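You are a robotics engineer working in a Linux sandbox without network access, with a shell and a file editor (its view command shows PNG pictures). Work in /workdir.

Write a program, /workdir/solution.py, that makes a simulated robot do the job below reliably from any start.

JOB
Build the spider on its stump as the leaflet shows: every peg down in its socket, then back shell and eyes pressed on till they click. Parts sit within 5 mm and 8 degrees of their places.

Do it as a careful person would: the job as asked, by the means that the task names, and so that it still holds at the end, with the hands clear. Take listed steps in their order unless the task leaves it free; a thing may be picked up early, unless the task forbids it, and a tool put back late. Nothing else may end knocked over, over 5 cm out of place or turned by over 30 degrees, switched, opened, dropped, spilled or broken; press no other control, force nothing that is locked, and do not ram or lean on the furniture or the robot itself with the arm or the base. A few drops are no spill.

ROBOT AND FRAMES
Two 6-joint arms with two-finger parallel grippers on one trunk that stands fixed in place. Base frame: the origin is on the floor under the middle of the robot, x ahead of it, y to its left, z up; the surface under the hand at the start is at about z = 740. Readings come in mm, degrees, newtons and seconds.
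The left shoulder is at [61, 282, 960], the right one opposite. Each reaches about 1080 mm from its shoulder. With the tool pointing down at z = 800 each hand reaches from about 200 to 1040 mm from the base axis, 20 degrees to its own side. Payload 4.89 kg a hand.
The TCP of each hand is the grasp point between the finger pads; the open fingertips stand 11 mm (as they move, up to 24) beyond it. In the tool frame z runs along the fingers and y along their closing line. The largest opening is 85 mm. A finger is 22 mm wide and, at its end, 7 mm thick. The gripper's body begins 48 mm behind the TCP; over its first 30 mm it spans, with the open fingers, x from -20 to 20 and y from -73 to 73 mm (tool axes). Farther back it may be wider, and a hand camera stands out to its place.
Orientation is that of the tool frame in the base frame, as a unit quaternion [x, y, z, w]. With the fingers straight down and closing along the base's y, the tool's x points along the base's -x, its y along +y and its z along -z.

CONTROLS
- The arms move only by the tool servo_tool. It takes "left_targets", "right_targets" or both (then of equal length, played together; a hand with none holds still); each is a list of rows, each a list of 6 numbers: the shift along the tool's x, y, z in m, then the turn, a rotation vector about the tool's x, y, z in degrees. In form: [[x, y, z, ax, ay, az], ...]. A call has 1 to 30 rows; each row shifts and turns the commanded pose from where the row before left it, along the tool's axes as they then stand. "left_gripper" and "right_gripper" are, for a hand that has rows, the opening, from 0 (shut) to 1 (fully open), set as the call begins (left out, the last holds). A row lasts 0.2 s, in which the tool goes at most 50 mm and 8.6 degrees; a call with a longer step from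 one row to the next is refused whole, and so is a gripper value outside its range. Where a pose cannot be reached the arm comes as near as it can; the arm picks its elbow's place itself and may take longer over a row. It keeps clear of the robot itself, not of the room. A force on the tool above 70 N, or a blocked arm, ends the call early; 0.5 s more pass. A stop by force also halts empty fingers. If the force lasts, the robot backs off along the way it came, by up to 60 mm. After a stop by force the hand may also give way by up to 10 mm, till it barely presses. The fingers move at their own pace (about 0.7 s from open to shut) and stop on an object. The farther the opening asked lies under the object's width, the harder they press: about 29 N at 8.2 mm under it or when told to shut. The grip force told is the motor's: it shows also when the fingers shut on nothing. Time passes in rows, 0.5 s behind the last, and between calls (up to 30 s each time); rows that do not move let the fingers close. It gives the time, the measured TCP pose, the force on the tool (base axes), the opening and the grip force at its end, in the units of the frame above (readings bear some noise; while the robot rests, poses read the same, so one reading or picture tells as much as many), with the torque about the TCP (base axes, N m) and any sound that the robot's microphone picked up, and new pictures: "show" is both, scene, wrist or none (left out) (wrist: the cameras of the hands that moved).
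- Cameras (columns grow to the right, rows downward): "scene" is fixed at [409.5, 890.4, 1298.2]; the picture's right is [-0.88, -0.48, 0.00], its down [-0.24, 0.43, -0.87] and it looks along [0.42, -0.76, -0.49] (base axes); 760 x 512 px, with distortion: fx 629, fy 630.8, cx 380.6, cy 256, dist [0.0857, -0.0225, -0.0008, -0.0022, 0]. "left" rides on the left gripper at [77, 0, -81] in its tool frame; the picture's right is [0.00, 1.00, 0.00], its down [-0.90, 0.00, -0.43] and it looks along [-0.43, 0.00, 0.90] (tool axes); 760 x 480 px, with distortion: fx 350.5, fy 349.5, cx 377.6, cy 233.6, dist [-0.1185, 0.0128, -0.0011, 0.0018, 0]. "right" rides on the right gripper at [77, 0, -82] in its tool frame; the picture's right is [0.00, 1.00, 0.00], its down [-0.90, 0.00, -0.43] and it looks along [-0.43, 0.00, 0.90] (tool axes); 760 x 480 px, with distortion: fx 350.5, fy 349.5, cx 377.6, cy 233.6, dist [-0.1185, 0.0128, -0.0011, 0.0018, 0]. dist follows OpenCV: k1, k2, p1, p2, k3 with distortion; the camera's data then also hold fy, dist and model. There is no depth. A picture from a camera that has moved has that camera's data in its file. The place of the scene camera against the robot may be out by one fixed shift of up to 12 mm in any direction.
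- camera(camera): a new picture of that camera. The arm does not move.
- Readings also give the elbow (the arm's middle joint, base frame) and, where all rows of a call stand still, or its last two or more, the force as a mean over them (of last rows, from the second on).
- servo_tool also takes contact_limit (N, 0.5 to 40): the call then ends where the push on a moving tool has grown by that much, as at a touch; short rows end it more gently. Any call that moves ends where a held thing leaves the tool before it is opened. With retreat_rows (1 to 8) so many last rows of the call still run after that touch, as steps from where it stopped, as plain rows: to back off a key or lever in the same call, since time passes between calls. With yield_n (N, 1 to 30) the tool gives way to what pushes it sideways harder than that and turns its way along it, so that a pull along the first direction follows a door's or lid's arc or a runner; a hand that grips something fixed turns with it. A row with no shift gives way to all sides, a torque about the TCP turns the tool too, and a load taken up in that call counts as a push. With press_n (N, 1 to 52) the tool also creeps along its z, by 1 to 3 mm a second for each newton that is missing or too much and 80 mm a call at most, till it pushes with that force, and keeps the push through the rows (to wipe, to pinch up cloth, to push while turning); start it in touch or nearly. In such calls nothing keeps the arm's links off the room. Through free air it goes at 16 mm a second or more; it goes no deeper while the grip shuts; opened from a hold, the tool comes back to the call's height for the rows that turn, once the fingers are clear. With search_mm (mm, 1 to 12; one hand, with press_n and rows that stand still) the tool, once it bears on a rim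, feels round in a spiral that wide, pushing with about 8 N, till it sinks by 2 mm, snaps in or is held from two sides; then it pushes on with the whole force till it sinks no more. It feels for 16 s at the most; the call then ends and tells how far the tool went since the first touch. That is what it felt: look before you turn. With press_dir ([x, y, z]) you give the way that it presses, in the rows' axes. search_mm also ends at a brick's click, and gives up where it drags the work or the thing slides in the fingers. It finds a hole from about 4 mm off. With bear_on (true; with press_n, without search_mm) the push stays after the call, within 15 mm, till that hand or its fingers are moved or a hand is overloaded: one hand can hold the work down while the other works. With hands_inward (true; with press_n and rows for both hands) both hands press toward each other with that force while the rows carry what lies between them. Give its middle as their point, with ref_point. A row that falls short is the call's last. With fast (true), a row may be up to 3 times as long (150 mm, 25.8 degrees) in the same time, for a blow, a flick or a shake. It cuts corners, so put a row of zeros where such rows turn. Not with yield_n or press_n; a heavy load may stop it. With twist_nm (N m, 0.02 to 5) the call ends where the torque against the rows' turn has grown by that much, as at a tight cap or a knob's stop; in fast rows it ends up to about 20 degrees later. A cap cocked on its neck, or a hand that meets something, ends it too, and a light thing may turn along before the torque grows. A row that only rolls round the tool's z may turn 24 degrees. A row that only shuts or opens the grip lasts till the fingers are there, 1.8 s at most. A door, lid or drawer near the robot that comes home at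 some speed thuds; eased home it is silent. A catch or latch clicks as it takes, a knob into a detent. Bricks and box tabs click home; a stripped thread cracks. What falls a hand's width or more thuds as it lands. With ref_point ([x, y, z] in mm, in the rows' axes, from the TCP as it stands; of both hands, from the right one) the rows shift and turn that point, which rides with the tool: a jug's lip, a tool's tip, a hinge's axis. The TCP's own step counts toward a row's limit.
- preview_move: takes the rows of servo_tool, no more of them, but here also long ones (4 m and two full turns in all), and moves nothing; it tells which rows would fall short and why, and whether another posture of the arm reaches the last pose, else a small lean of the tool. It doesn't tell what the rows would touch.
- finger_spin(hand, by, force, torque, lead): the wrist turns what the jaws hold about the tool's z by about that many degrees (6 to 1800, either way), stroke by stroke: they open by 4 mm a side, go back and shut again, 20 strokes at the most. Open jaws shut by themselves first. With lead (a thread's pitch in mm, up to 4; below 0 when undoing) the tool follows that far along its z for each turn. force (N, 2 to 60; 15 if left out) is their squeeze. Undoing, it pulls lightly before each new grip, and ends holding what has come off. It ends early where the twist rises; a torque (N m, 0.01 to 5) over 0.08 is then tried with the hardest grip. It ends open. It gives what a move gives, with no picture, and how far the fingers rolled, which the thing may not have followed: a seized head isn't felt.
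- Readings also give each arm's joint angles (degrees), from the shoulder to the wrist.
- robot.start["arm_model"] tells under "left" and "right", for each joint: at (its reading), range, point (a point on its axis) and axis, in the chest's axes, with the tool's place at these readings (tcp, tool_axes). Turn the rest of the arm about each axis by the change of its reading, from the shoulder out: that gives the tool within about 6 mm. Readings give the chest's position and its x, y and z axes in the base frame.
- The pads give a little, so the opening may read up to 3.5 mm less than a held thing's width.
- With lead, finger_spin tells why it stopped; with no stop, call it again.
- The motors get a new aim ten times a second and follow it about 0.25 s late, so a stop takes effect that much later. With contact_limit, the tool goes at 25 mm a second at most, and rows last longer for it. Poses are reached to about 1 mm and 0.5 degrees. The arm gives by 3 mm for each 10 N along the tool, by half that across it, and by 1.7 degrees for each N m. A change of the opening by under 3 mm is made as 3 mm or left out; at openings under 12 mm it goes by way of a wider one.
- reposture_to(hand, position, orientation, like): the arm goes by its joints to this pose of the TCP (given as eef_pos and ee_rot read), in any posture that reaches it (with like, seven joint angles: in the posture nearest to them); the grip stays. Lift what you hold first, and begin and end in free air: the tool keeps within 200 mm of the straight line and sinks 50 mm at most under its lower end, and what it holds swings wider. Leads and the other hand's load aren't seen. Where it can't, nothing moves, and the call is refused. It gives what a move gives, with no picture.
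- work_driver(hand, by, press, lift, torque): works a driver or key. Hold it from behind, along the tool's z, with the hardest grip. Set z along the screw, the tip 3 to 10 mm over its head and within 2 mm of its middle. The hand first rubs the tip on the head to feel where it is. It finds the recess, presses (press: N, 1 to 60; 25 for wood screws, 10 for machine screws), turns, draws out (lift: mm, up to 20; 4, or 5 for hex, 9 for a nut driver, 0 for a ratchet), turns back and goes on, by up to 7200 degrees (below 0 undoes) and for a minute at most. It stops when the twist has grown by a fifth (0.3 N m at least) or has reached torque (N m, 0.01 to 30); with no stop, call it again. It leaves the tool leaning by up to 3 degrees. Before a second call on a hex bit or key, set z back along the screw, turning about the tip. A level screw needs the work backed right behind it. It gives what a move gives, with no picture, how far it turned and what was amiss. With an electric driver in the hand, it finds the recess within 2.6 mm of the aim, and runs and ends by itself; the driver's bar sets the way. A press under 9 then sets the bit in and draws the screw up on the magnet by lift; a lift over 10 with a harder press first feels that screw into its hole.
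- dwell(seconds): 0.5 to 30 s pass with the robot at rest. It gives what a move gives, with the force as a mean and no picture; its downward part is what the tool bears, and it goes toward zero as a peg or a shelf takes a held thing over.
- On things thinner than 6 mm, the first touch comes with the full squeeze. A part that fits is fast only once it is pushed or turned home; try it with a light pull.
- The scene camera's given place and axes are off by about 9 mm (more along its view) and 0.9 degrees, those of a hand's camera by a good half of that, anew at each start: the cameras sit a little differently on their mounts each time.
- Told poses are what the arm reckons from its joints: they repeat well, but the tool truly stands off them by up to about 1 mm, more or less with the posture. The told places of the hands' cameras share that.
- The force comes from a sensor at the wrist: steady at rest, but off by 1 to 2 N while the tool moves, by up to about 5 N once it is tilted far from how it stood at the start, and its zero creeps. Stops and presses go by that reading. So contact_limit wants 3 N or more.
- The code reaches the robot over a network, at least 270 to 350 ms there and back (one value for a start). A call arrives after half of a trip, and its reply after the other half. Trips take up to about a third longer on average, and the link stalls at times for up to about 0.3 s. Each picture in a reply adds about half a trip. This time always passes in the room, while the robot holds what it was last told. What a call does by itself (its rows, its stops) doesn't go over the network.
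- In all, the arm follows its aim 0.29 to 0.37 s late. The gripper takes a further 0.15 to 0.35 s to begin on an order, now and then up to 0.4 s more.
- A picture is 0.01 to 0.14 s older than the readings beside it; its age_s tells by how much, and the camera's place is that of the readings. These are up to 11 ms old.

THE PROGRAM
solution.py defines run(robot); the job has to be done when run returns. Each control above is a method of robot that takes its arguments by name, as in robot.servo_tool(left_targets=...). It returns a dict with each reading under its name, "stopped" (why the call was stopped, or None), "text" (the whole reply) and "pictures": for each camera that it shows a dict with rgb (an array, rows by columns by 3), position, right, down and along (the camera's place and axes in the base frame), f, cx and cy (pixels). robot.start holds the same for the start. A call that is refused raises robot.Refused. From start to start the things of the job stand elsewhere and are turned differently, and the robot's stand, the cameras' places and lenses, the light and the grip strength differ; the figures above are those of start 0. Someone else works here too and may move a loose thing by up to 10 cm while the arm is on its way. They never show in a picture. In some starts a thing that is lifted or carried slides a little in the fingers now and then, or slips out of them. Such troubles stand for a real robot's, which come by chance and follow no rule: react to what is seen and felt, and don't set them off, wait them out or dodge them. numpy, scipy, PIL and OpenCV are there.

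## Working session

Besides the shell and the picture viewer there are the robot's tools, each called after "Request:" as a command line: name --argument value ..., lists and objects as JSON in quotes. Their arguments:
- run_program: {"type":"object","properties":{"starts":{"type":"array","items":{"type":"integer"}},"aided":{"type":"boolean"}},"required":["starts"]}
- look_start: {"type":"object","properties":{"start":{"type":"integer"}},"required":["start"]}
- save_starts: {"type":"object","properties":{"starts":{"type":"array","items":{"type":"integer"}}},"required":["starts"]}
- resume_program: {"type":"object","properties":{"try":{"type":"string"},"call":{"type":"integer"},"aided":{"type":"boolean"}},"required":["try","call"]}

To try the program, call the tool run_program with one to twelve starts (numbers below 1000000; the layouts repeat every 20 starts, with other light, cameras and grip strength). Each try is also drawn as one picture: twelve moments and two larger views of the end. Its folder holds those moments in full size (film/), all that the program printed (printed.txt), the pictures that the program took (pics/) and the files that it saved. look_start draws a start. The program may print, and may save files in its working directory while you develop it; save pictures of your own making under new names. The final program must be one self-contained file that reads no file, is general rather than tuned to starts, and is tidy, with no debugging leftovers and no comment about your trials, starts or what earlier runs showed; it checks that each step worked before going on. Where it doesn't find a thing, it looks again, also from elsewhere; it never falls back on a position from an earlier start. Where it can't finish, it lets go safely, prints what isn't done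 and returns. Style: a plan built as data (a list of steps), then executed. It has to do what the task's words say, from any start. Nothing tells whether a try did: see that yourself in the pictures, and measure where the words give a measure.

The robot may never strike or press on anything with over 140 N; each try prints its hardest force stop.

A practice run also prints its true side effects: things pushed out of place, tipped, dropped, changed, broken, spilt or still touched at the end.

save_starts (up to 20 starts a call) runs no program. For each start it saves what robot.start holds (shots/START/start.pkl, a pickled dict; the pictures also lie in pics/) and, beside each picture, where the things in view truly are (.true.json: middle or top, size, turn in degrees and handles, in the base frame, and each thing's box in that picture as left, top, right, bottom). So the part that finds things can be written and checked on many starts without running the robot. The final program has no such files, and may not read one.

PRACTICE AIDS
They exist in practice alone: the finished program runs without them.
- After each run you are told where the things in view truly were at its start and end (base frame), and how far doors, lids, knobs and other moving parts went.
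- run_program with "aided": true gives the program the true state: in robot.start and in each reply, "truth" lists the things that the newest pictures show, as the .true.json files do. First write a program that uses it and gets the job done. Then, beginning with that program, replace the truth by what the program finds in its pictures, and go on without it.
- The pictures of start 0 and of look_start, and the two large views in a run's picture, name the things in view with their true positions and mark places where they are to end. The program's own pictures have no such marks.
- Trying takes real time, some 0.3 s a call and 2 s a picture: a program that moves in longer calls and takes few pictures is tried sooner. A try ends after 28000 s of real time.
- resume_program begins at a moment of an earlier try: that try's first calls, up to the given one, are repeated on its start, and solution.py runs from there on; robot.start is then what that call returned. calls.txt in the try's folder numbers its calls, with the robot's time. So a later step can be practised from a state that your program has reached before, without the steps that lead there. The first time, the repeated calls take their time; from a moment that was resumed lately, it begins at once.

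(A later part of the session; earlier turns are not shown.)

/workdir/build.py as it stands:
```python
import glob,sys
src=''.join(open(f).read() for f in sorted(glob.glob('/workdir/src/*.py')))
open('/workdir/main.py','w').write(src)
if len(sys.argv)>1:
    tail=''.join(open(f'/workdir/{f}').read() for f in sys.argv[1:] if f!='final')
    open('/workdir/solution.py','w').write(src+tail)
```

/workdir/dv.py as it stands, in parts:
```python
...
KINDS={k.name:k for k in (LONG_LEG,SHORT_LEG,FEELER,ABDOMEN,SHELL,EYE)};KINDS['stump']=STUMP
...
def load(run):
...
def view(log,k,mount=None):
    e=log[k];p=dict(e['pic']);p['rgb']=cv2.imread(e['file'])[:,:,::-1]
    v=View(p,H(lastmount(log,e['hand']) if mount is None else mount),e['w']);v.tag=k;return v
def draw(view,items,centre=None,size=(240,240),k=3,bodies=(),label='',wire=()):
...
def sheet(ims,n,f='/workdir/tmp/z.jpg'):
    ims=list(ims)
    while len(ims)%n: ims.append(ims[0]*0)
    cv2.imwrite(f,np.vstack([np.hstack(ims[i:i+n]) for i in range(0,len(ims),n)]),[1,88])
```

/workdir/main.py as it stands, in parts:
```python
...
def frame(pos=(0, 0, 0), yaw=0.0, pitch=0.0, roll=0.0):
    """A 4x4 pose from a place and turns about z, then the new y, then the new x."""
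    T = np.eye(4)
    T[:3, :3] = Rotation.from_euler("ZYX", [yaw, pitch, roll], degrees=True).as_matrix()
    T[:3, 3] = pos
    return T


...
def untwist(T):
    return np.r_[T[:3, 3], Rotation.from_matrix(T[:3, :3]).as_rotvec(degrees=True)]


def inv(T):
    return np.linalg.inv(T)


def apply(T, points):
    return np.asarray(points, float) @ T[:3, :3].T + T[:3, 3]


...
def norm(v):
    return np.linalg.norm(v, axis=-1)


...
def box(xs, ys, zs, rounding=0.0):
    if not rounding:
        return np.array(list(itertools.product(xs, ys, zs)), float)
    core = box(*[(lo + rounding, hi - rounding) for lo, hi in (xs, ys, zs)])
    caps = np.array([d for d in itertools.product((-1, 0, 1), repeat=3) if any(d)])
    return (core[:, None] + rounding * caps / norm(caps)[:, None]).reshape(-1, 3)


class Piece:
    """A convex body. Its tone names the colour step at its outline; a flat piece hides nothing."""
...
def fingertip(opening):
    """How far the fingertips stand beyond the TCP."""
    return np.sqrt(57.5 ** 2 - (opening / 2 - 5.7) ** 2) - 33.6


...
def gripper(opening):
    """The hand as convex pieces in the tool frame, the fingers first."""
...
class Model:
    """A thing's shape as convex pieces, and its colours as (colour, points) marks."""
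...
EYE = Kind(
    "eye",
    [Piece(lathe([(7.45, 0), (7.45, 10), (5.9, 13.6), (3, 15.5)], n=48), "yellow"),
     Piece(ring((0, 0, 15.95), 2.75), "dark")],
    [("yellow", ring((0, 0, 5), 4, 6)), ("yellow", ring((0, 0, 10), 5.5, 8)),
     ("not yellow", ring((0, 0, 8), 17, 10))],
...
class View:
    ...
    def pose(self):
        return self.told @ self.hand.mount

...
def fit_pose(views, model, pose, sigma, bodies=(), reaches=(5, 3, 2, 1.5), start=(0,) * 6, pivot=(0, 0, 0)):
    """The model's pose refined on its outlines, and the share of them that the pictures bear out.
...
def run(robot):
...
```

```bash
cd /workdir; cat src/g_choose.py src/h_act.py src/i_run.py
```

```text
# ---------------------------------------------------------------- choosing a hand and a grip

HOVER = 45.0  # how far back from a grip the hand looks at it
SPINS = range(0, 360, 15)
Choice = namedtuple("Choice", "cost hand part grasp spin goal")


def grasp_on(kind, lean):
    """The tool's pose in the frame of a part that it grips with that lean."""
    slant = np.sin(np.radians(lean))
    hold = kind.hold + (7 * slant * kind.round, 0, 0)
    return backed(tool_pose(hold, 0, lean), fingertip(kind.width) - kind.reach + 9 * abs(slant))


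def crowding(bench, hand, tool, opening, cloud):
    """The cost of coming to a tool pose and leaving it: it grows as room shrinks and is endless without any."""
    way = [tool, backed(tool, HOVER / 2), backed(tool, HOVER), shifted(tool, z=20)]
    if not hand.reaches(*way, shifted(tool, z=HOVER), raised(tool), spare=3):
        return np.inf
    pieces, joints = gripper(opening), hand.arm(tool)[0]
    heights = [apply(tool, piece.points)[:, 2].min() - BENCH_Z for piece in pieces]
    near = cloud[norm(cloud - tool[:3, 3]) < 170]
    gap = min(*(gaps(pieces, T, near).min(initial=50) for T in way), 6 * min(heights), min(heights[FINGER_PIECES:]),
              min(norm(cloud - joint).min() for joint in joints) - 55)
    if gap < 1:
        return np.inf
    doubt = gaps(pieces, tool, bench.clutter[norm(bench.clutter - tool[:3, 3]) < 200]).min(initial=50)
    strain = sum(not hand.reaches(*way, spare=spare) for spare in (10, 25))
    return 8 / gap + 4 * ramp(doubt, 25, -25) + 0.5 * strain


def best_turn(bench, hand, kind, pose, grasp, opening, cloud):
    """The least crowding of a grip at a pose, and the spin for it if the part is round."""
    return min((crowding(bench, hand, pose @ frame(yaw=spin) @ grasp, opening, cloud) + abs(wrap(spin)) / 500, spin)
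               for spin in (SPINS if kind.round else [0]))


def choices(bench, parts, goals, leans, extra=()):
    """For each part and goal, the best way for either hand to move the one to the other."""
    kind, cloud = parts[0].kind, bench.cloud()
    table = [[Choice(np.inf, None, part, None, 0, goal) for goal in goals] for part in parts]
    clouds = [np.vstack([bench.cloud(part), *extra]) for part in parts]
    for hand, lean in itertools.product(bench.hands, leans):
        grasp = grasp_on(kind, lean)
        effort = abs(lean - (0 if kind.round else -8)) / 10
        if all(choice.cost <= effort + 0.5 for row in table for choice in row):
            continue
        takes = [best_turn(bench, hand, kind, part.pose, grasp, kind.width + 14, others)
                 for part, others in zip(parts, clouds)]
        if min(takes)[0] == np.inf:
            continue
        cloud = clouds[0] if len(parts) == 1 else cloud
        puts = [best_turn(bench, hand, kind, goal, grasp, kind.width + 7, cloud) for goal in goals]
        for (i, (take_cost, spin)), (j, (put_cost, turn)) in itertools.product(enumerate(takes), enumerate(puts)):
            cost = effort + take_cost + put_cost
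            if cost < table[i][j].cost:
                table[i][j] = Choice(cost, hand, parts[i], grasp, spin, goals[j] @ frame(yaw=turn))
    return table


def next_fitting(bench, kind, seats):
    """The choice for the first of the seats, such that the other parts of the kind suit the other seats."""
    parts = [part for part in bench.of_kind(kind) if part.seat is None]
    leans = (0, 8, -8, 16, -16) if kind.round else (-8, 0, -16, 8, -24, 16, 24, 32)
    table = choices(bench, parts, [bench.stump.pose @ seat for seat in seats], leans)
    rows, columns = linear_sum_assignment([[min(choice.cost, 1000) for choice in row] for row in table])
    return table[rows[columns.argmin()]][0]


def free_spot(bench, part):
    """A bare place for a loose part, in easy reach and clear of the spider to be."""
    places, stump = bench.bare, bench.stump.pose[:3, 3]
    side = np.sign(part.pose[1, 3] - stump[1])
    taken = np.vstack([bench.cloud(part), bench.clutter])[:, :2]
    free = (cKDTree(taken).query(places[:, :2])[0] > 70) & (norm(places - stump) > 215)
    free &= cKDTree(places).query_ball_point(places, 45, return_length=True) > 64
    if not free.any():
        raise Failure("there is no free place on the bench")
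    return frame(places[free][norm(places[free] - (stump + (-150, 260 * side, 0))).argmin()])


def staging(bench, part):
    """The choice for moving a loose part to a free spot."""
    leans = (0, 8, -8, 16, -16, 24, -24, 32, -32, 38, -38, 44, -44, 50, -50)
    return choices(bench, [part], [free_spot(bench, part)], leans)[0][0]


# ---------------------------------------------------------------- seeing a part again

SEEN = 0.5  # the share of its outline that must be borne out for a part to count as seen
CLOSE_REACHES = (8, 5, 3, 2, 1.5)


def locate(bench, views, part, span):
    """Look for a part within span mm of where it was; tells whether it was seen."""
    kind, bodies = part.kind, bench.bodies(part.pose, part)
    matches = search_near(views, kind, part.pose, span, 0 if kind.round else 8, 3, 8.0)
    guesses = [part.pose] + [pose for _, pose in matches if all(
        norm(other.core - apply(pose, kind.hold)) > 10 for other in bench.of_kind(kind) if other is not part)]
    fit = best_fit(fit_pose(views, kind, pose, slack(kind), bodies, CLOSE_REACHES) for pose in guesses)
    if fit.support > SEEN:
        part.pose = fit.pose
    return fit.support > SEEN


def seated(bench, views, part, seat):
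    """Whether the pictures show a part down on a seat; its pose becomes what they show."""
    kind, bodies = part.kind, bench.bodies(seat, part)
    if kind.round:
        guesses, room = [shifted(seat, z=z) for z in (0, 5)], (1, 1, 1, 1, 1, 0)
    else:
        guesses, room = [seat @ frame((0, 0, z), pitch=1 + 0.55 * z) for z in (0, 6, PEG_LENGTH)], (1, 1, 1.5, 2, 2, 2)
    fit = best_fit(fit_pose(views, kind, pose, room, bodies) for pose in guesses)
    off = untwist(inv(seat) @ fit.pose)
    if fit.support > SEEN:
        part.pose = fit.pose
    return fit.support > SEEN and norm(off[:3]) < 3 and norm(off[3:]) < 5


# ---------------------------------------------------------------- taking a part

def take(bench, choose):
    """Pick up the part of a choice, choosing anew if it has been moved; gives the choice."""
    for _ in range(5):
        choice = choose()
        hand, part = choice.hand, choice.part
        if hand is None:
            raise Failure(f"no hand can get at the {part.kind.name}")
        bench.use(hand)
        part.pose = expected = part.pose @ frame(yaw=choice.spin - heading(part.pose)) if part.kind.round else part.pose
        hand.travel(backed(part.pose @ choice.grasp, HOVER), part.kind.width + 14)
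        view = hand.look()
        if not (locate(bench, [view], part, 8) or locate(bench, [view], part, 130)):
            seek(bench, hand, part)
        if norm(part.pose[:3, 3] - expected[:3, 3]) < 6 and grip_part(bench, hand, part, choice.grasp):
            return choice
        if part.kind.round:
            part.pose = frame(part.pose[:3, 3])
    raise Failure(f"the {part.kind.name} could not be taken")


def seek(bench, hand, part):
    """Look for a part from higher up and from other sides."""
    for yaw, lean in ((0, 10), (0, 30), (70, 10), (-70, 10)):
        tool = aimed(part.core, 300, yaw, lean)
        if hand.reaches(tool):
            hand.travel(tool, 85)
            if locate(bench, [hand.look()], part, 150):
                return
    raise Failure(f"the {part.kind.name} is not to be seen")


def grip_part(bench, hand, part, grasp):
    """Go down round the part, grip it and lift it; tells whether that worked."""
    kind, tool = part.kind, part.pose @ grasp
    hand.move(backed(tool, 25))
    if not hand.feel(tool, 6, 8) and abs(hand.grip(0) - kind.width) < 2.5:
        view = hand.look()
        fit = fit_pose([view], kind, part.pose, np.multiply(slack(kind), 0.4), bench.bodies(part.pose, part))
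        if fit.support > SEEN:
            hand.part, hand.grasp = part, inv(fit.pose) @ view.tool
            hand.move(shifted(hand.pose, z=18), step=5)
            return True
    hand.grip(kind.width + 14)
    hand.move(backed(hand.pose, HOVER), step=15)
    return False


def release(hand):
    """Open the fingers and draw them back."""
    part, hand.part = hand.part, None
    part.pose = hand.pose @ inv(hand.grasp)
    hand.grip(part.kind.width + 7)
    hand.move(backed(hand.pose, HOVER), step=12)


# ---------------------------------------------------------------- fitting a part

DEPTHS = (11.0, 9.9, 8.8, 7.0, 4.5, 2.0, -0.6)  # heights of a peg's shoulder over its socket, step by step
AIMS = [(0, 0), (0, 0), (0.7, 0), (-0.7, 0), (0, 0.7), (0, -0.7), (0.8, 0.7), (-0.8, -0.7), (-0.8, 0.7), (0.8, -0.7)]


def see_held(bench, hand, view):
    """Find how the part now lies in the fingers."""
    part, kind = hand.part, hand.part.kind
    held = view.tool @ inv(hand.grasp)
    bodies, spin = bench.bodies(held, part), not kind.round
    fit = fit_pose([view], kind, held, (0.5, 0.3, 0.5, 0.5, 1.5, 0.5 * spin), bodies, pivot=kind.hold)
    if fit.support < 0.62:
        slides = [(0, 0, -drop, 0, turn, 0) for drop in (0, 3, 6, 10) for turn in (0, 3, -3, 7, -7, 12, -12, 18, -18, 25)]
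        wide = best_fit(fit_pose([view], kind, held, (2, 0.5, 5, 1, 12, spin), bodies, start=slide, pivot=kind.hold)
                        for slide in slides)
        fit = wide if wide.support > fit.support + 0.08 else fit
    if fit.support < 0.4 or abs(hand.opening - kind.width) > 3:
        raise Failure(f"the {kind.name} has slipped")
    part.pose, hand.grasp = fit.pose, inv(fit.pose) @ view.tool


def sight(bench, hand, goal):
    """Hold the part over its goal, see both in one picture and give the tool pose that joins them."""
    part, kind = hand.part, hand.part.kind
    seat = inv(bench.stump.pose) @ goal
    eye = (hand.grasp @ CAMERA_ON_TOOL)[:3, 3]
    ahead = 15 if kind.round else -12 + 28.5 * eye[0] / (eye[2] + PEG_LENGTH)  # a peg shows against the grey plate
    hand.travel(hand.stump @ seat @ frame((ahead, 0, 40)) @ hand.grasp)
    view = hand.look()
    see_held(bench, hand, view)
    stump = fit_pose([view], STUMP, hand.stump, (0.6, 0.6, 0.2, 0.05, 0.05, 0.3), bench.bodies(goal, bench.stump),
                     (3, 2, 1.5))
    return stump.pose @ seat


def probe(bench, hand, seat):
    """Lower a peg into its socket by small steps, since a few newtons turn the part in the fingers."""
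    tool = seat @ frame((0.25, 0, 0)) @ hand.grasp
    hand.move(shifted(tool, z=20), shifted(tool, z=13.5), step=8)
    hand.servo([STILL] * 4)
    rest = hand.force
    for height in DEPTHS:
        hand.servo(hand.rows([shifted(tool, z=height)], 5) + [STILL] * 3)
        if (hand.force - rest)[2] > 2.2:
            break
    return height < 3 and seated(bench, [hand.look()], hand.part, seat)


def press(bench, hand, seat):
    """Set a cap on its stud and press, harder and harder, till it clicks."""
    tool, clicks = seat @ hand.grasp, hand.clicks
    hand.move(shifted(tool, z=20), shifted(tool, z=8), step=8)
    hand.feel(shifted(tool, z=-2), 4, 1)
    if hand.clicks == clicks and hand.measured()[2, 3] - tool[2, 3] > 3.8:
        return False
    for force in (12, 18, 24, 30, 36):
        if hand.clicks == clicks:
            hand.push(force)
    return hand.clicks > clicks


def place(bench, hand, goal):
    """Bring the held part home on its goal and let go; tells whether it is seen to sit there."""
    part = hand.part
    for aim in AIMS:
        seat = sight(bench, hand, goal)
        if (press if part.kind.round else probe)(bench, hand, seat @ frame((*aim, 0))):
            release(hand)
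            return seated(bench, [hand.look()], part, seat)
        hand.move(shifted(hand.pose, z=16), step=5)
    raise Failure(f"the {part.kind.name} would not go on")


def set_down(bench, hand, spot):
    part, tool = hand.part, spot @ hand.grasp
    hand.travel(shifted(tool, z=25))
    hand.feel(shifted(tool, z=-6), 4, 2)
    release(hand)
    locate(bench, [hand.look()], part, 12)
    part.pose = frame((*part.pose[:2, 3], BENCH_Z))


# ---------------------------------------------------------------- the plan

def stage(bench, part):
    choice = take(bench, lambda: staging(bench, part))
    set_down(bench, choice.hand, choice.goal)


def clear(bench):
    """Move the loose parts that lie where the limbs will stand, or too close to them to be taken later."""
    spider = [apply(bench.stump.pose @ seat, kind.cloud) for kind, seats in SEATS.items() for seat in seats]
    for part in bench.of_kind(SHELL) + bench.of_kind(EYE):
        if norm(np.vstack(spider)[:, :2] - part.pose[:2, 3]).min() < 28 + part.kind.width:
            stage(bench, part)


def fit(bench, kind):
    """Fill every seat of a kind with a part."""
    for _ in range(len(SEATS[kind]) + 3):
        empty = [seat for seat in SEATS[kind] if all(part.seat is not seat for part in bench.parts)]
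        if not empty:
            return
        choice = next_fitting(bench, kind, empty)
        if choice.hand is None and kind.round:
            stage(bench, choice.part)
            continue
        choice = take(bench, lambda: next_fitting(bench, kind, empty))
        if place(bench, choice.hand, choice.goal):
            choice.part.seat = empty[0]
    raise Failure(f"a {kind.name} would not sit")


def check(bench):
    """Look at the spider from three sides and fit anew whatever does not sit right."""
    hand = bench.hands[int(bench.stump.pose[1, 3] < 40)]
    bench.use(hand)
    views = []
    for yaw, lean in ((0, 10), (80, 10), (-80, 10), (0, 30)):
        tool = aimed(bench.stump.pose[:3, 3], 260, yaw, lean)
        if hand.reaches(tool):
            hand.travel(tool, 85)
            views.append(hand.look())
    for part in bench.parts:
        if part.seat is not None and not seated(bench, views, part, hand.stump @ part.seat):
            raise Failure(f"a {part.kind.name} does not sit right")


def withdraw(bench):
    for hand in bench.hands:
        hand.park()


SEATS = {ABDOMEN: ABDOMEN_SOCKETS, LONG_LEG: LONG_SOCKETS, SHORT_LEG: SHORT_SOCKETS, FEELER: FEELER_SOCKETS,
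         SHELL: SHELL_SEATS, EYE: EYE_SEATS}
PLAN = [
    ("find the stump and the parts", survey),
    ("clear the bench round the stump", clear),
    ("fit the abdomen", fit, ABDOMEN),
    ("fit the long legs", fit, LONG_LEG),
    ("fit the short legs", fit, SHORT_LEG),
    ("fit the feelers", fit, FEELER),
    ("check that every peg is down", check),
    ("press on the back shell", fit, SHELL),
    ("press on the eyes", fit, EYE),
    ("check the whole spider", check),
    ("take the hands away", withdraw),
]


def run(robot):
    bench = Bench(robot)
    for done, (_, step, *arguments) in enumerate(PLAN):
        try:
            step(bench, *arguments)
        except (Failure, robot.Refused) as trouble:
            print(f"Stopped: {trouble}. Not done: " + "; ".join(name for name, *_ in PLAN[done:]))
            return
    print("The spider is built.")
```

```bash
cd /workdir; cat dbg.py; echo ------; cat dv.py; echo ------; cat exp5.py; echo -----; cat rep.py; echo ----; cat t23.py; ls runs/014_start2 | head -50
```

```text
# ---- development only
import pickle as _pk, time as _time, sys as _sys
_LOG=[];_F=open('dev.txt','w')
def note(*a):
    print(*[np.round(x,2).tolist() if isinstance(x,(np.ndarray,float,np.floating)) else x for x in a],file=_F,flush=True)
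_picture=Hand.picture;_servo=Hand.servo;_fit=fit_pose;_NC=[0]
def _who(n=2):
    f=_sys._getframe(n);out=[]
    while f and len(out)<2:
        nm=f.f_code.co_name
        if not nm.startswith(('_','<')) and nm not in('look','move','travel','grip','feel','best_fit'): out.append(nm)
        f=f.f_back
    return '<'.join(out)
def _dpicture(self):
    v=_picture(self);v.tag=len(_LOG);pic=dict(v.lens);cv2.imwrite(f'v{v.tag}.png',pic['rgb'][:,:,::-1],[16,1]);pic['rgb']=None
    tr=self.reading.get('truth')
    _LOG.append(dict(hand=self.name,pic=pic,w=self.opening,mount=self.mount.copy(),stump=self.stump,truth=tr,t=self.reading['time_s'],who=_who(),fits=[],call=_NC[0],
        part=self.part and self.part.kind.name,grasp=self.grasp))
    note(f'[{v.tag}] call',_NC[0],_who(),self.name,self.reading['time_s'],v.tool[:3,3].round(1),'w',self.opening)
    return v
def _dservo(self,rows,opening=None,**o):
    r=_servo(self,rows,opening,**o);_NC[0]+=1
    ex=[l[:200] for l in self.reading['text'].split('\n') if not l.startswith(('left','right','chest','time')) and 'picture' not in l[:30] and not l.startswith('truth')]
    if ex or r: note('   ! call',_NC[0],self.reading['time_s'],_who(),[e[:75] if 'changed by as much' in e else e for e in ex],self.measured()[:3,3].round(1),self.force,self.opening)
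    elif _who().startswith(('probe','press','push')): note('     ',_who(),self.measured()[:3,3].round(1),self.force,self.opening)
    return r
def _dfit(views,model,pose,*a,**k):
    r=_fit(views,model,pose,*a,**k);nm=getattr(model,'name','stump');w=_who()
    if 'calibrate' not in w and 'find_parts' not in w and 'start' not in k:
        note('   fit',w,nm,[v.tag for v in views],'d',untwist(inv(pose)@r.pose),'s',r.support,'at',r.pose[:3,3].round(1))
    for v in views: _LOG[v.tag]['fits'].append((nm,pose,r.pose,r.support,w))
    return r
_held=see_held
def see_held(bench,hand,view,*a):
    g=hand.grasp
    try: return _held(bench,hand,view,*a)
    finally:
        c=frame(hand.part.kind.hold);note('   HELD',hand.part.kind.name,view.tag,untwist(inv(c)@g@inv(hand.grasp)@c),max(f[3] for f in _LOG[view.tag]['fits']))
Hand.picture=_dpicture;Hand.servo=_dservo;fit_pose=_dfit
def _save(): _pk.dump(_LOG,open('log.pkl','wb'))
_run=run
def run(robot):
    try: _run(robot)
    except BaseException:
        import traceback;note(traceback.format_exc());print(traceback.format_exc()[-600:])
    finally: _save()
------
from main import *
import os,pickle,time,glob
np.set_printoptions(precision=2,suppress=True,linewidth=200)
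KINDS={k.name:k for k in (LONG_LEG,SHORT_LEG,FEELER,ABDOMEN,SHELL,EYE)};KINDS['stump']=STUMP
class H:
    def __init__(s,m=np.eye(4)): s.mount=m
def load(run):
    f=glob.glob(f'/workdir/runs/{run}*/log.pkl')[0]
    log=pickle.load(open(f,'rb'))
    for h in('left','right'):
        fs=sorted(glob.glob(f[:-7]+f'pics/*_{h}.png'),key=lambda n:int(n.split('/')[-1].split('_')[0]))
        for e,n in zip([e for e in log if e['hand']==h],fs): e['file']=n
    for k,e in enumerate(log):
        if os.path.exists(f[:-7]+f'v{k}.png'): e['file']=f[:-7]+f'v{k}.png'
    return log
def lastmount(log,hand): return [e['mount'] for e in log if e['hand']==hand][-1]
def view(log,k,mount=None):
    e=log[k];p=dict(e['pic']);p['rgb']=cv2.imread(e['file'])[:,:,::-1]
    v=View(p,H(lastmount(log,e['hand']) if mount is None else mount),e['w']);v.tag=k;return v
def draw(view,items,centre=None,size=(240,240),k=3,bodies=(),label='',wire=()):
    if centre is None: c=np.array([380,240])
    else: c=view.pixels(np.array(centre,float))
    x0=int(np.clip(c[0]-size[0]/2,0,760-size[0]));y0=int(np.clip(c[1]-size[1]/2,0,480-size[1]))
    im=np.clip(view.lens['rgb'][y0:y0+size[1],x0:x0+size[0],::-1]*1.0,0,255)
    im=(255*(im/255)**0.8).astype(np.uint8)
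    im=cv2.resize(im,None,fx=k,fy=k,interpolation=cv2.INTER_CUBIC)
    for model,pose in items:
        P,N,T=outline(view,model.pieces,pose,bodies)
        for q in view.pixels(apply(pose,P)):
            cv2.circle(im,tuple(np.rint((((q-[x0,y0])+.5)*k-.5)*16).astype(int)),14 if k>1 else 8,(0,255,0),-1,cv2.LINE_AA,4)
    for pieces,pose in wire:
        for p in pieces:
            w=apply(pose,p.points)
            if apply(inv(view.pose),w)[:,2].min()<5: continue
            q=((view.pixels(w)-[x0,y0]+.5)*k-.5).astype(np.int32)
            cv2.polylines(im,[cv2.convexHull(q)],True,(255,255,0),1)
    im=im[::-1,::-1].copy();cv2.putText(im,label,(3,14),0,.5,(255,0,255),1,cv2.LINE_AA);return im
def sheet(ims,n,f='/workdir/tmp/z.jpg'):
    ims=list(ims)
    while len(ims)%n: ims.append(ims[0]*0)
    cv2.imwrite(f,np.vstack([np.hstack(ims[i:i+n]) for i in range(0,len(ims),n)]),[1,88])
------
MEETING=np.array([590.,0,930])
def _run(robot):
    bench=Bench(robot);survey(bench);rng=np.random.default_rng(int(abs(robot.start['left_eef_pos'][0])*10))
    for kind in (LONG_LEG,SHORT_LEG,FEELER,ABDOMEN,EYE,SHELL,LONG_LEG,SHORT_LEG,FEELER,EYE):
      try:
        seats=[SEATS[kind][rng.integers(len(SEATS[kind]))]]
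        c=take(bench,lambda:next_fitting(bench,kind,seats));h=c.hand;o=[x for x in bench.hands if x is not h][0];part=c.part;part.seat='x'
        up=raised(h.pose)
        if len([p for p in bench.of_kind(kind) if p.seat=='x'])==1:
            P=frame(MEETING,0,0,-45*h.side)@frame(-kind.hold);T=P@h.grasp
            h.travel(T);h.look()
            o.travel(aimed(apply(P,kind.hold*(1,1,.3)),210,90*h.side,15),85);v=o.look();_LOG[-1]['holder']=(h.measured(),h.opening,h.grasp,kind.name)
            o.park()
        end=raised(c.goal@h.grasp);f=rng.uniform(0.05,1);way=h.path([up,end],10);h.travel(way[int(f*(len(way)-1))])
        at=apply(h.pose@inv(h.grasp),kind.hold);h.grip(40+kind.width*.7);h.part=None;robot.dwell(seconds=2)
        note('DROP',kind.name,f,at);part.pose=frame((0,0,0))
        for yaw,lean in((0,5),(70,10),(-70,10),(0,30)):
            T=aimed(np.r_[at[:2],770],290,yaw,lean)
            if h.reaches(T): h.travel(T,85);h.look();_LOG[-1]['drop']=(kind.name,at,[(p.kind.name if hasattr(p.kind,'name') else {STUMP:'stump',RACK:'rack',CRADLE:'cradle'}[p.kind],p.pose) for p in bench.things()])
      except Failure as e:
        note('FAIL',e)
        for h in bench.hands: h.grip(60);h.part=None
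-----
import sys,re,glob
for d in sys.argv[1:]:
  for f in sorted(glob.glob(f'/workdir/runs/{d}*/dev.txt')):
    L=open(f).read().split('\n');out=[];ok=0
    for i,l in enumerate(L):
        m=re.match(r'   HELD (.*?) (\d+) (\[.*?\]) ([\d.]+)',l)
        if m:
            d=eval(m[3]);n=0
            for q in L[i+1:]:
                if q.startswith('['):break
                n+=q.startswith('      pr')
            big=max(map(abs,d[:3]))>.8 or abs(d[4])>1.5 or float(m[4])<.6
            if big or (m[1][:2] not in('ba','ey') and n<9): out.append(f"{m[1][:2]}{m[2]}:{float(m[4]):.2f}({d[0]:.1f},{d[1]:.1f},{d[2]:.1f},{d[4]:.1f})n{n}")
            else: ok+=1
        if l.startswith('   !') and 'snap' not in l and 'changed by as much' not in l: out.append('\n     '+l[4:200]+'\n    ')
    print('==',f.split('/')[-2],'plain',ok,'snaps',sum('snap' in l for l in L),' '.join(out),'|',open(f[:-7]+'printed.txt').read().split('Not done')[0][-200:].strip())
----
from t20 import *
def world(s):
    d=start(s);b=Bench(Rb(d));th=things(s)
    Y=np.mean([t['centre'][1] for t in th if 'feeler' in t['name']])
    b.stump=Part(STUMP,frame((825,Y,782)));b.fixtures=[b.stump]
    for t in th:
        K=NM.get(t['name'])
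        if K is None: continue
        P=frame((*truthpose(t),740 if K.round else 782),0,0 if K.round or K is ABDOMEN else 1);b.parts.append(Part(K,P))
        if K.stand:b.fixtures.append(Part(K.stand,frame(P[:3,3])))
    b.bare=lattice(*WORK_AREA,10)+(0,0,740);b.bare=b.bare[b.bare[:,0]>540]
    return b
def lean(c): return round(np.degrees(np.arctan2(c.grasp[0,2],-c.grasp[2,2])))
if __name__=='__main__':
  for s in map(int,sys.argv[1:]):
    b=world(s);t=time.time();out=[]
    for p in b.parts:
        if p.kind.round and (norm(p.pose[:2,3]-b.stump.pose[:2,3])<200 or p.pose[0,3]>950):
            c=staging(b,p);out.append(f"stage {p.pose[:2,3]}:{c.cost:.1f}"+(f"{c.hand.name[0]}{lean(c)}@{c.spin}->{c.goal[:2,3]}" if c.hand else ''));p.pose=frame(c.goal[:3,3])
    for K,seats in((ABDOMEN,ABDOMEN_SOCKETS),(LONG_LEG,LONG_SOCKETS),(SHORT_LEG,SHORT_SOCKETS),(FEELER,FEELER_SOCKETS),(SHELL,SHELL_SEATS),(EYE,EYE_SEATS)):
        for k in range(len(seats)):
            c=next_fitting(b,K,seats[k:]);out.append(f"{K.name[:2]}:{c.cost:.1f}"+(f"{c.hand.name[0].upper()}{lean(c)}"+(f'@{c.spin}/{heading(c.goal):.0f}' if K.round else '') if c.hand else ''))
            c.part.pose=c.goal;c.part.seat=1
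    print(s,b.stump.pose[1,3],*out,round(time.time()-t))
calls.txt
dev.txt
film
film.png
log.pkl
pics
printed.txt
solution.py
v0.png
v1.png
v10.png
v11.png
v12.png
v13.png
v14.png
v15.png
v16.png
v17.png
v18.png
v19.png
v2.png
v20.png
v21.png
v22.png
v23.png
v24.png
v25.png
v26.png
v27.png
v28.png
v29.png
v3.png
v30.png
v31.png
v32.png
v33.png
v34.png
v35.png
v36.png
v37.png
v38.png
v39.png
v4.png
v40.png
v41.png
v42.png
v43.png
v44.png
v45.png
v46.png
```

View /workdir/start0/pics/000_scene.png

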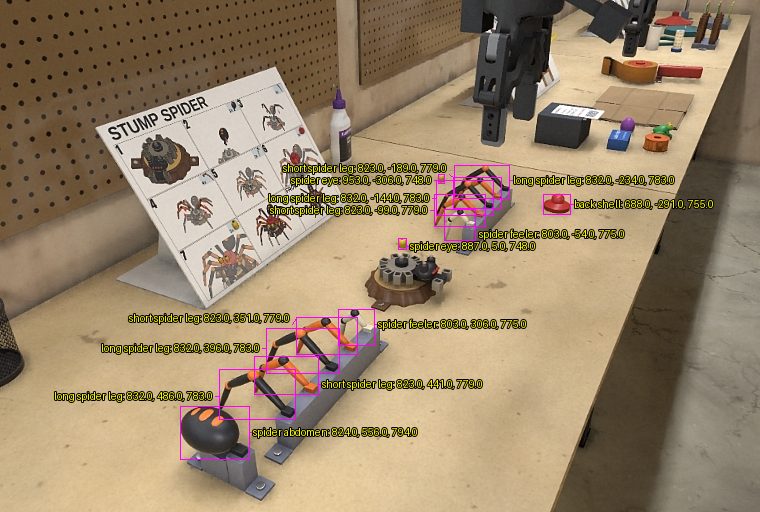

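```bash
cd /workdir; python3 build.py; cat > t30.py <<'E'
from dv import *
ims=[]
for run in('014_start2','014_start5'):
    log=load(run)
    for k,e in enumerate(log):
        if 'holder' in e:
            T,w,g,kn=e['holder'];K=KINDS[kn];v=view(log,k);P=T@inv(g)
            ims.append(draw(v,[(K,P)],apply(P,K.hold),(300,240),2,[(gripper(round(w,1)),T)],f'{run} {k} {kn}',wire=[(gripper(round(w,1))[:6],T)]))
print(len(ims));sheet(ims[:6],3)
E
python3 t30.py
```

```text
12
```

View /workdir/tmp/z.jpg

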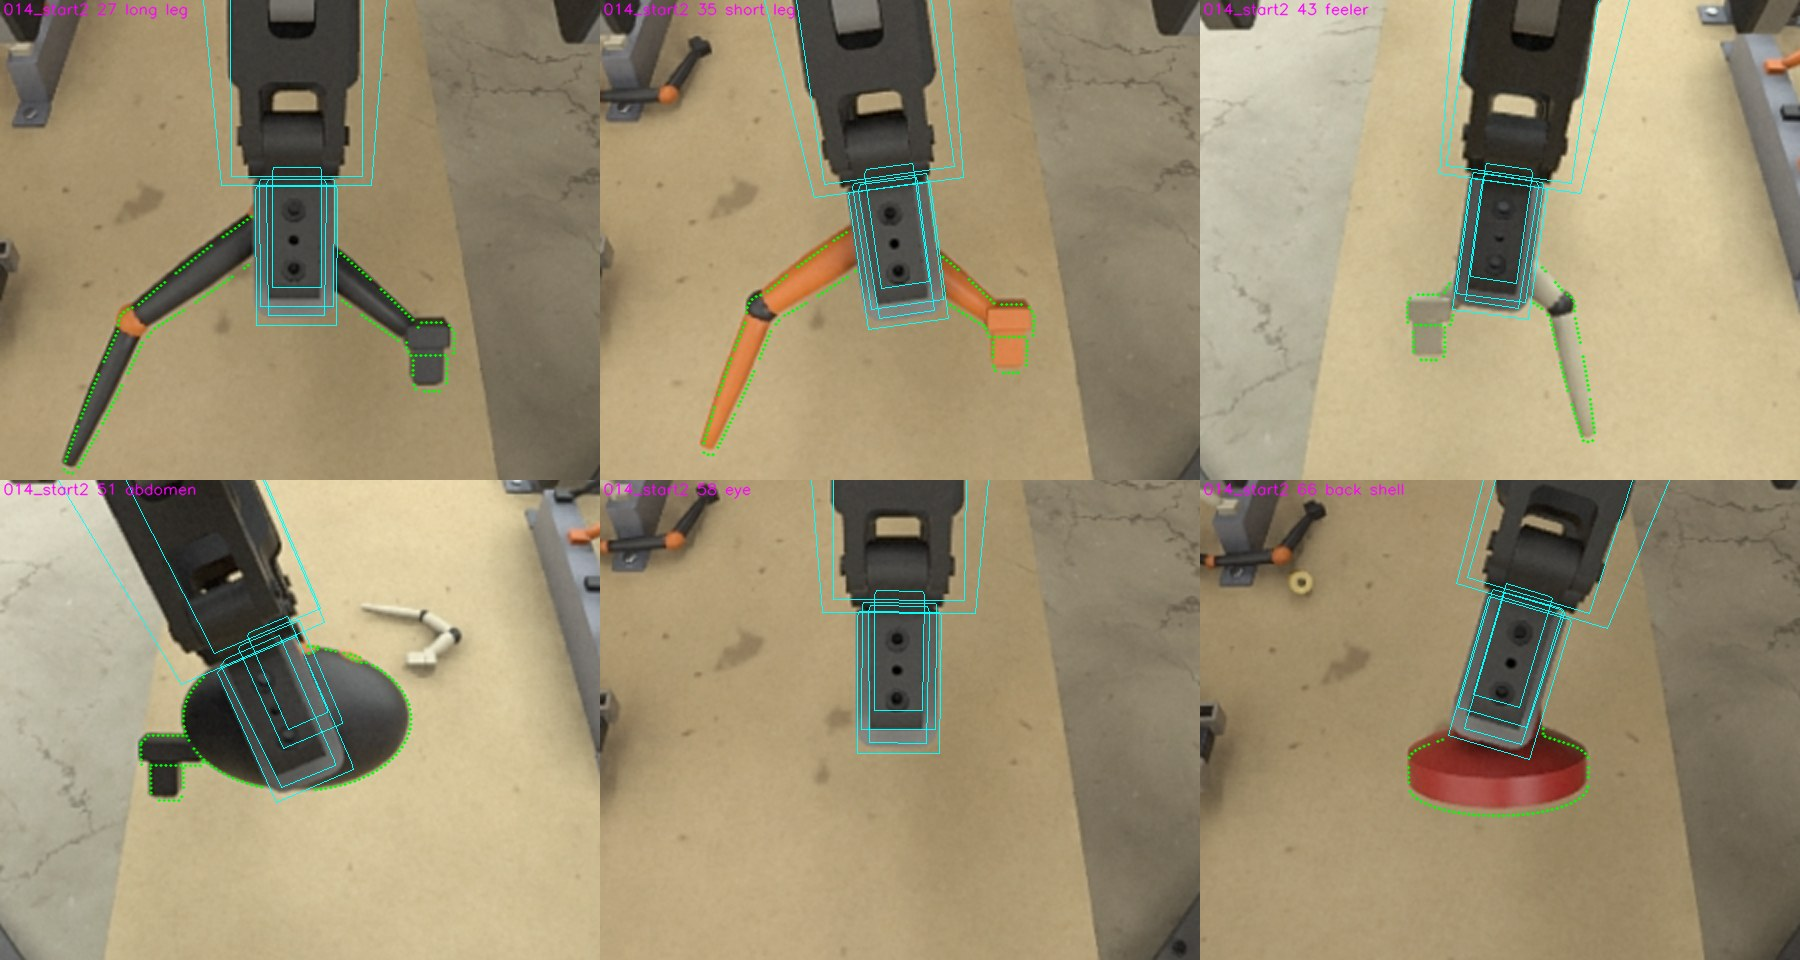

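```bash
cd /workdir; cat > t31.py <<'E'
from dv import *
ims=[]
def pads(w):
    half,tip=w/2,fingertip(w)
    p=box((-11,11),(half,half+7.5),(tip-37.5,tip),1.0)
    return Model([Piece(p,'pad'),Piece(p*(1,-1,1),'pad')]+[gripper(round(w,1))[i] for i in (2,5)],step=8)
for run in('014_start2','014_start5','014_start8'):
    log=load(run)
    for k,e in enumerate(log):
        if 'holder' in e:
            T,w,g,kn=e['holder'];K=KINDS[kn];v=view(log,k);P=T@inv(g)
            if K is EYE: continue
            M=pads(w)
            f=fit_pose([v],M,T,(2,.5,2,.1,.3,.1),[(K.pieces,P)],(8,5,3,2,1.5))
            P2=f.pose@inv(g)
            f2=fit_pose([v],K,P2,(2,.5,2,.5,3,.5),[(gripper(round(w,1)),f.pose)],(5,3,2,1.5),pivot=K.hold)
            c=frame(K.hold)
            print(run,k,kn,e['hand'],w,'finger',untwist(inv(T)@f.pose),round(f.support,2),'part',untwist(inv(P2@c)@f2.pose@c),round(f2.support,2))
            if len(ims)<6 and run!='014_start2': ims.append(draw(v,[(M,f.pose)],T[:3,3],(120,100),5,[(K.pieces,P2)],f'{run} {k} {kn}'))
sheet(ims[:6],3)
E
python3 t31.py
```

```text
014_start2 27 long leg left 10.9 finger [-0.64 -0.1  -1.74 -0.    0.03  0.  ] 0.88 part [ 0.05 -0.11 -0.26 -0.05  0.1   0.13] 0.95
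014_start2 35 short leg left 10.9 finger [-0.5  -0.09 -1.27 -0.    0.01  0.  ] 0.91 part [-0.29 -0.23  0.24 -0.17 -0.16  0.12] 0.95
014_start2 43 feeler right 10.1 finger [ 0.55  0.13 -0.99 -0.    0.   -0.  ] 0.94 part [ 0.28  0.02 -0.01  0.01  0.3   0.  ] 0.79
014_start2 51 abdomen right 47.6 finger [ 0.38  0.07 -0.75  0.    0.05 -0.  ] 0.72 part [ 0.11  0.06 -0.09  0.07  0.4  -0.1 ] 0.87
014_start2 66 back shell left 25.7 finger [-0.96 -0.17 -0.75 -0.   -0.   -0.  ] 0.84 part [-0.34 -0.09  1.03 -0.12  0.03  0.  ] 0.94
014_start5 28 long leg left 10.9 finger [-2.61  0.02 -0.3  -0.   -0.02  0.  ] 0.9 part [-0.09  0.34  0.5   0.3  -0.34  0.37] 0.97
014_start5 36 short leg left 10.9 finger [-2.48  0.05 -0.08 -0.   -0.02  0.  ] 0.91 part [-0.36  0.26  0.63  0.15 -0.46  0.09] 0.78
014_start5 44 feeler left 9.9 finger [-2.44 -0.07 -0.35  0.   -0.05  0.  ] 0.9 part [-1.15  0.12  1.3   0.08 -2.78  0.01] 0.75
014_start5 52 abdomen right 47.5 finger [ 2.62 -0.06  1.64 -0.    0.03  0.  ] 0.91 part [ 0.09 -0.19 -0.04 -0.    0.45 -0.  ] 0.87
014_start5 67 back shell left 25.7 finger [-2.18  0.03  0.32  0.   -0.05  0.  ] 0.85 part [ 0.28  0.05  0.11 -0.14  0.2   0.  ] 0.83
014_start8 28 long leg right 10.8 finger [ 1.37 -0.02  1.11 -0.    0.03  0.  ] 0.86 part [-0.04 -0.12 -0.54 -0.02 -0.06 -0.03] 0.94
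014_start8 36 short leg right 10.8 finger [ 1.42 -0.05  1.65 -0.    0.04  0.  ] 0.92 part [-0.89 -0.02  0.23 -0.05 -0.73  0.04] 0.83
014_start8 44 feeler right 10.0 finger [ 1.55 -0.02  1.69 -0.    0.04  0.  ] 0.95 part [-1.11 -0.05  0.54 -0.02 -0.05  0.03] 0.9
014_start8 52 abdomen right 47.6 finger [ 1.69 -0.12  0.99 -0.   -0.03  0.  ] 0.92 part [ 0.03 -0.42 -0.63 -0.04  0.31  0.09] 0.9
014_start8 68 back shell left 25.6 finger [-1.63 -0.01  1.66  0.    0.01  0.  ] 0.93 part [ 0.18 -0.09  0.79 -0.09 -0.17  0.01] 0.91
```

View /workdir/tmp/z.jpg

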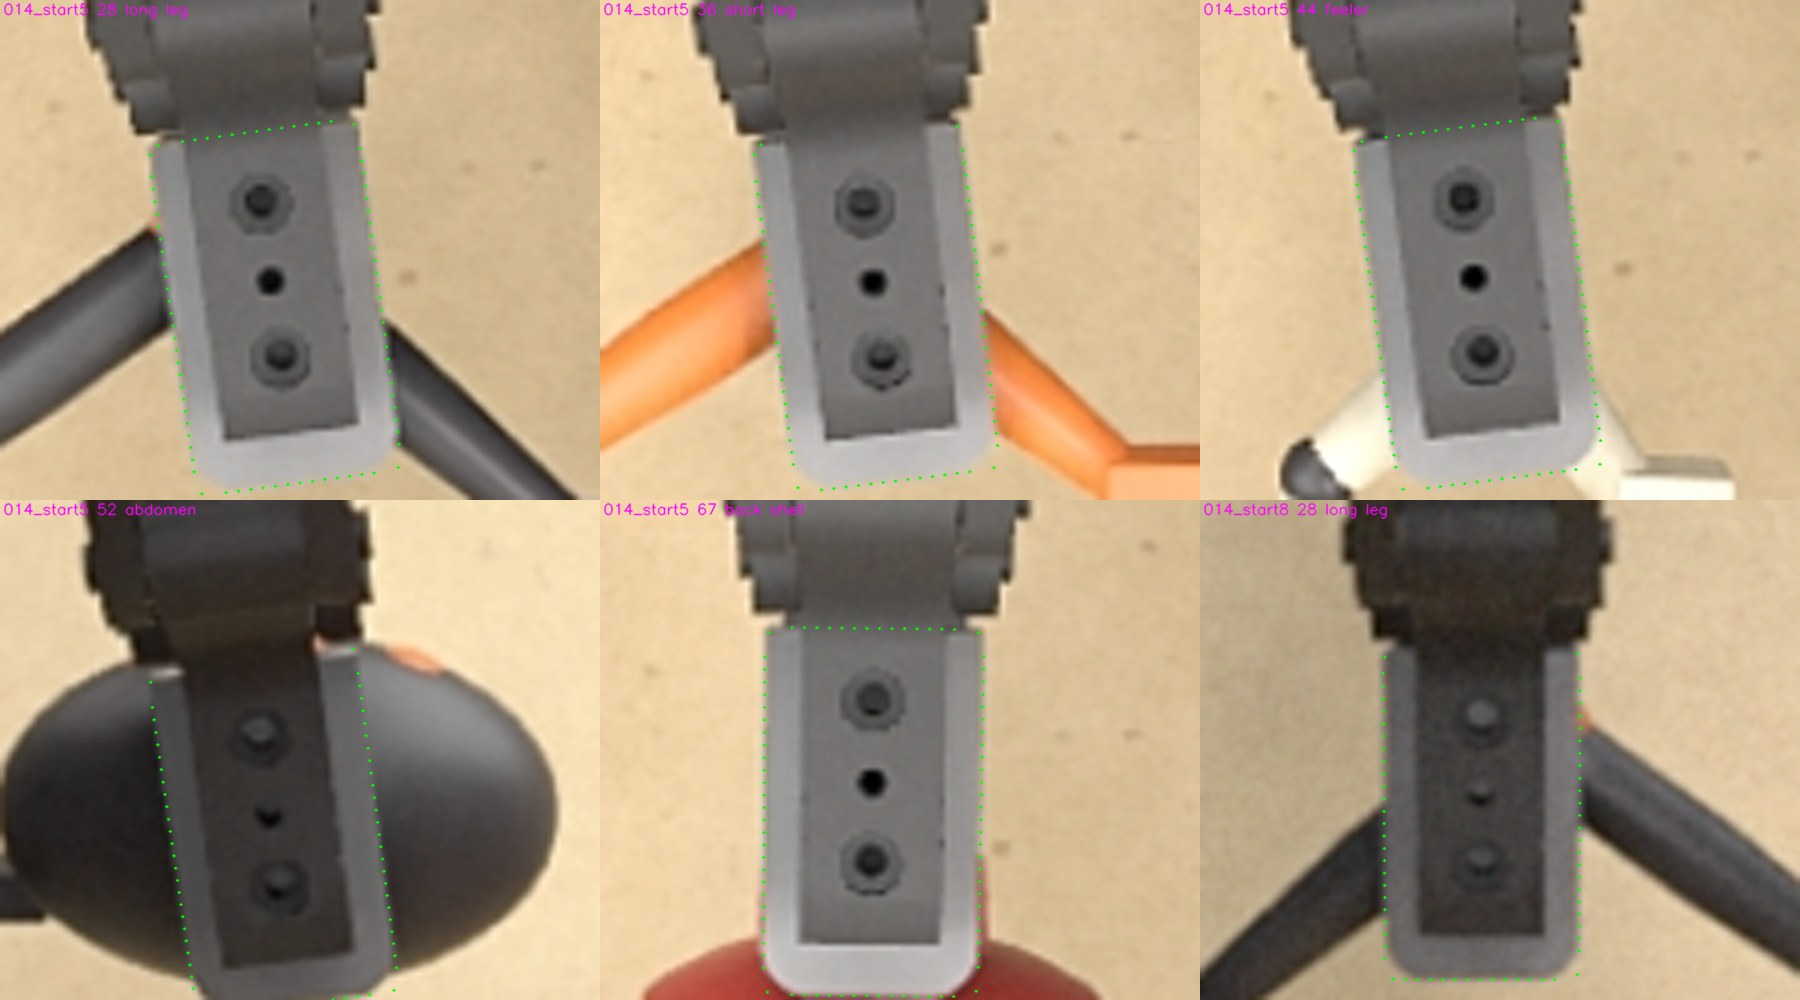

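```bash
cd /workdir; cat > t32.py <<'E'
from dv import *
ims=[]
for run in('014_start2','014_start5','014_start8'):
    log=load(run);last=None
    for k,e in enumerate(log):
        if 'drop' in e and (last is None or not np.allclose(last,e['drop'][1])):
            kn,at,known=e['drop'];last=at;v=view(log,k)
            nm={'long leg':'long','short leg':'short','feeler':'feeler','abdomen':'abd','eye':'eye','back shell':'shell'}[kn]
            tr=[t for t in e['truth'] if nm in t['name']]
            if not ims: print(tr[0])
            kp=[apply(P,KINDS[kn].hold) for n,P in known if n==kn and P[2,3]>0]
            tr=[t for t in tr if abs(t['centre'][2]-{'long':783,'short':779,'feeler':775,'abd':794}.get(nm,0))>2.5]
            tr.sort(key=lambda t:norm(np.array(t['centre'][:2])-at[:2]))
            c=tr[0]['centre'] if tr else np.r_[at[:2],740]
            ims.append(draw(v,[],c,(150,150),2,label=f'{run[-1]} {k} {nm} {np.round(c)}'))
sheet(ims,6)
E
python3 t32.py; grep -n "eye" runs/013_start10/dev.txt | tail -12; grep "fit sight" runs/013_start10/dev.txt | tail -1
```

```text
{'name': 'long spider leg', 'centre': [832.0, 196.0, 783.0], 'size': [117.0, 11.0, 84.0], 'yaw': 0.0, 'tilt': 1, 'foot_top_z': [740.0, 826.0]}
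29:   fit locate<take eye [24] d [-0.89, 3.34, -0.0, -0.01, 0.0, 0.0] s 0.14 at [716.3, 29.1, 740.1]
31:   fit grip_part<take eye [25] d [0.06, 0.18, 0.0, 0.0, 0.0, -0.0] s 0.72 at [717.0, 20.0, 740.1]
34:   fit locate<set_down eye [26] d [-0.3, 0.34, -0.02, 0.01, -0.02, 0.0] s 0.95 at [680.1, -229.8, 740.0]
35:   fit locate<set_down eye [26] d [3.59, -0.26, -0.01, 0.01, -0.02, 0.0] s 0.95 at [680.1, -229.8, 740.0]
36:   fit locate<set_down eye [26] d [-4.04, 1.09, -0.03, 0.01, -0.03, 0.0] s 0.95 at [680.1, -229.8, 739.9]
37:   fit locate<set_down eye [26] d [-2.7, -0.65, -0.01, -0.0, -0.0, 0.0] s 0.14 at [676.2, -236.8, 740.0]
422:   fit locate<take eye [92] d [1.03, 2.85, 0.0, -0.0, 0.0, -0.0] s 0.14 at [900.8, -111.9, 740.1]
423:   fit locate<take eye [92] d [1.03, 2.85, 0.0, -0.0, 0.0, -0.0] s 0.14 at [900.8, -111.9, 740.1]
425:   fit locate<seek eye [93] d [0.0, 0.0, 0.0, 0.0, 0.0, -0.0] s 0.0 at [903.7, -113.0, 740.1]
426:   fit locate<seek eye [93] d [4.97, 3.45, -0.0, -0.0, -0.0, 0.0] s 0.9 at [871.0, -68.2, 740.1]
427:   fit locate<seek eye [93] d [-3.17, 1.2, -0.01, -0.0, -0.01, 0.0] s 0.85 at [871.0, -68.1, 740.1]
428:   fit locate<seek eye [93] d [1.95, 0.84, 0.0, -0.0, 0.0, 0.0] s 0.41 at [868.3, -76.5, 740.1]
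   fit sight<place stump [90] d [-0.22, 0.15, -0.01, -0.0, -0.0, -0.04] s 0.74 at [824.4, 26.1, 782.8]
```

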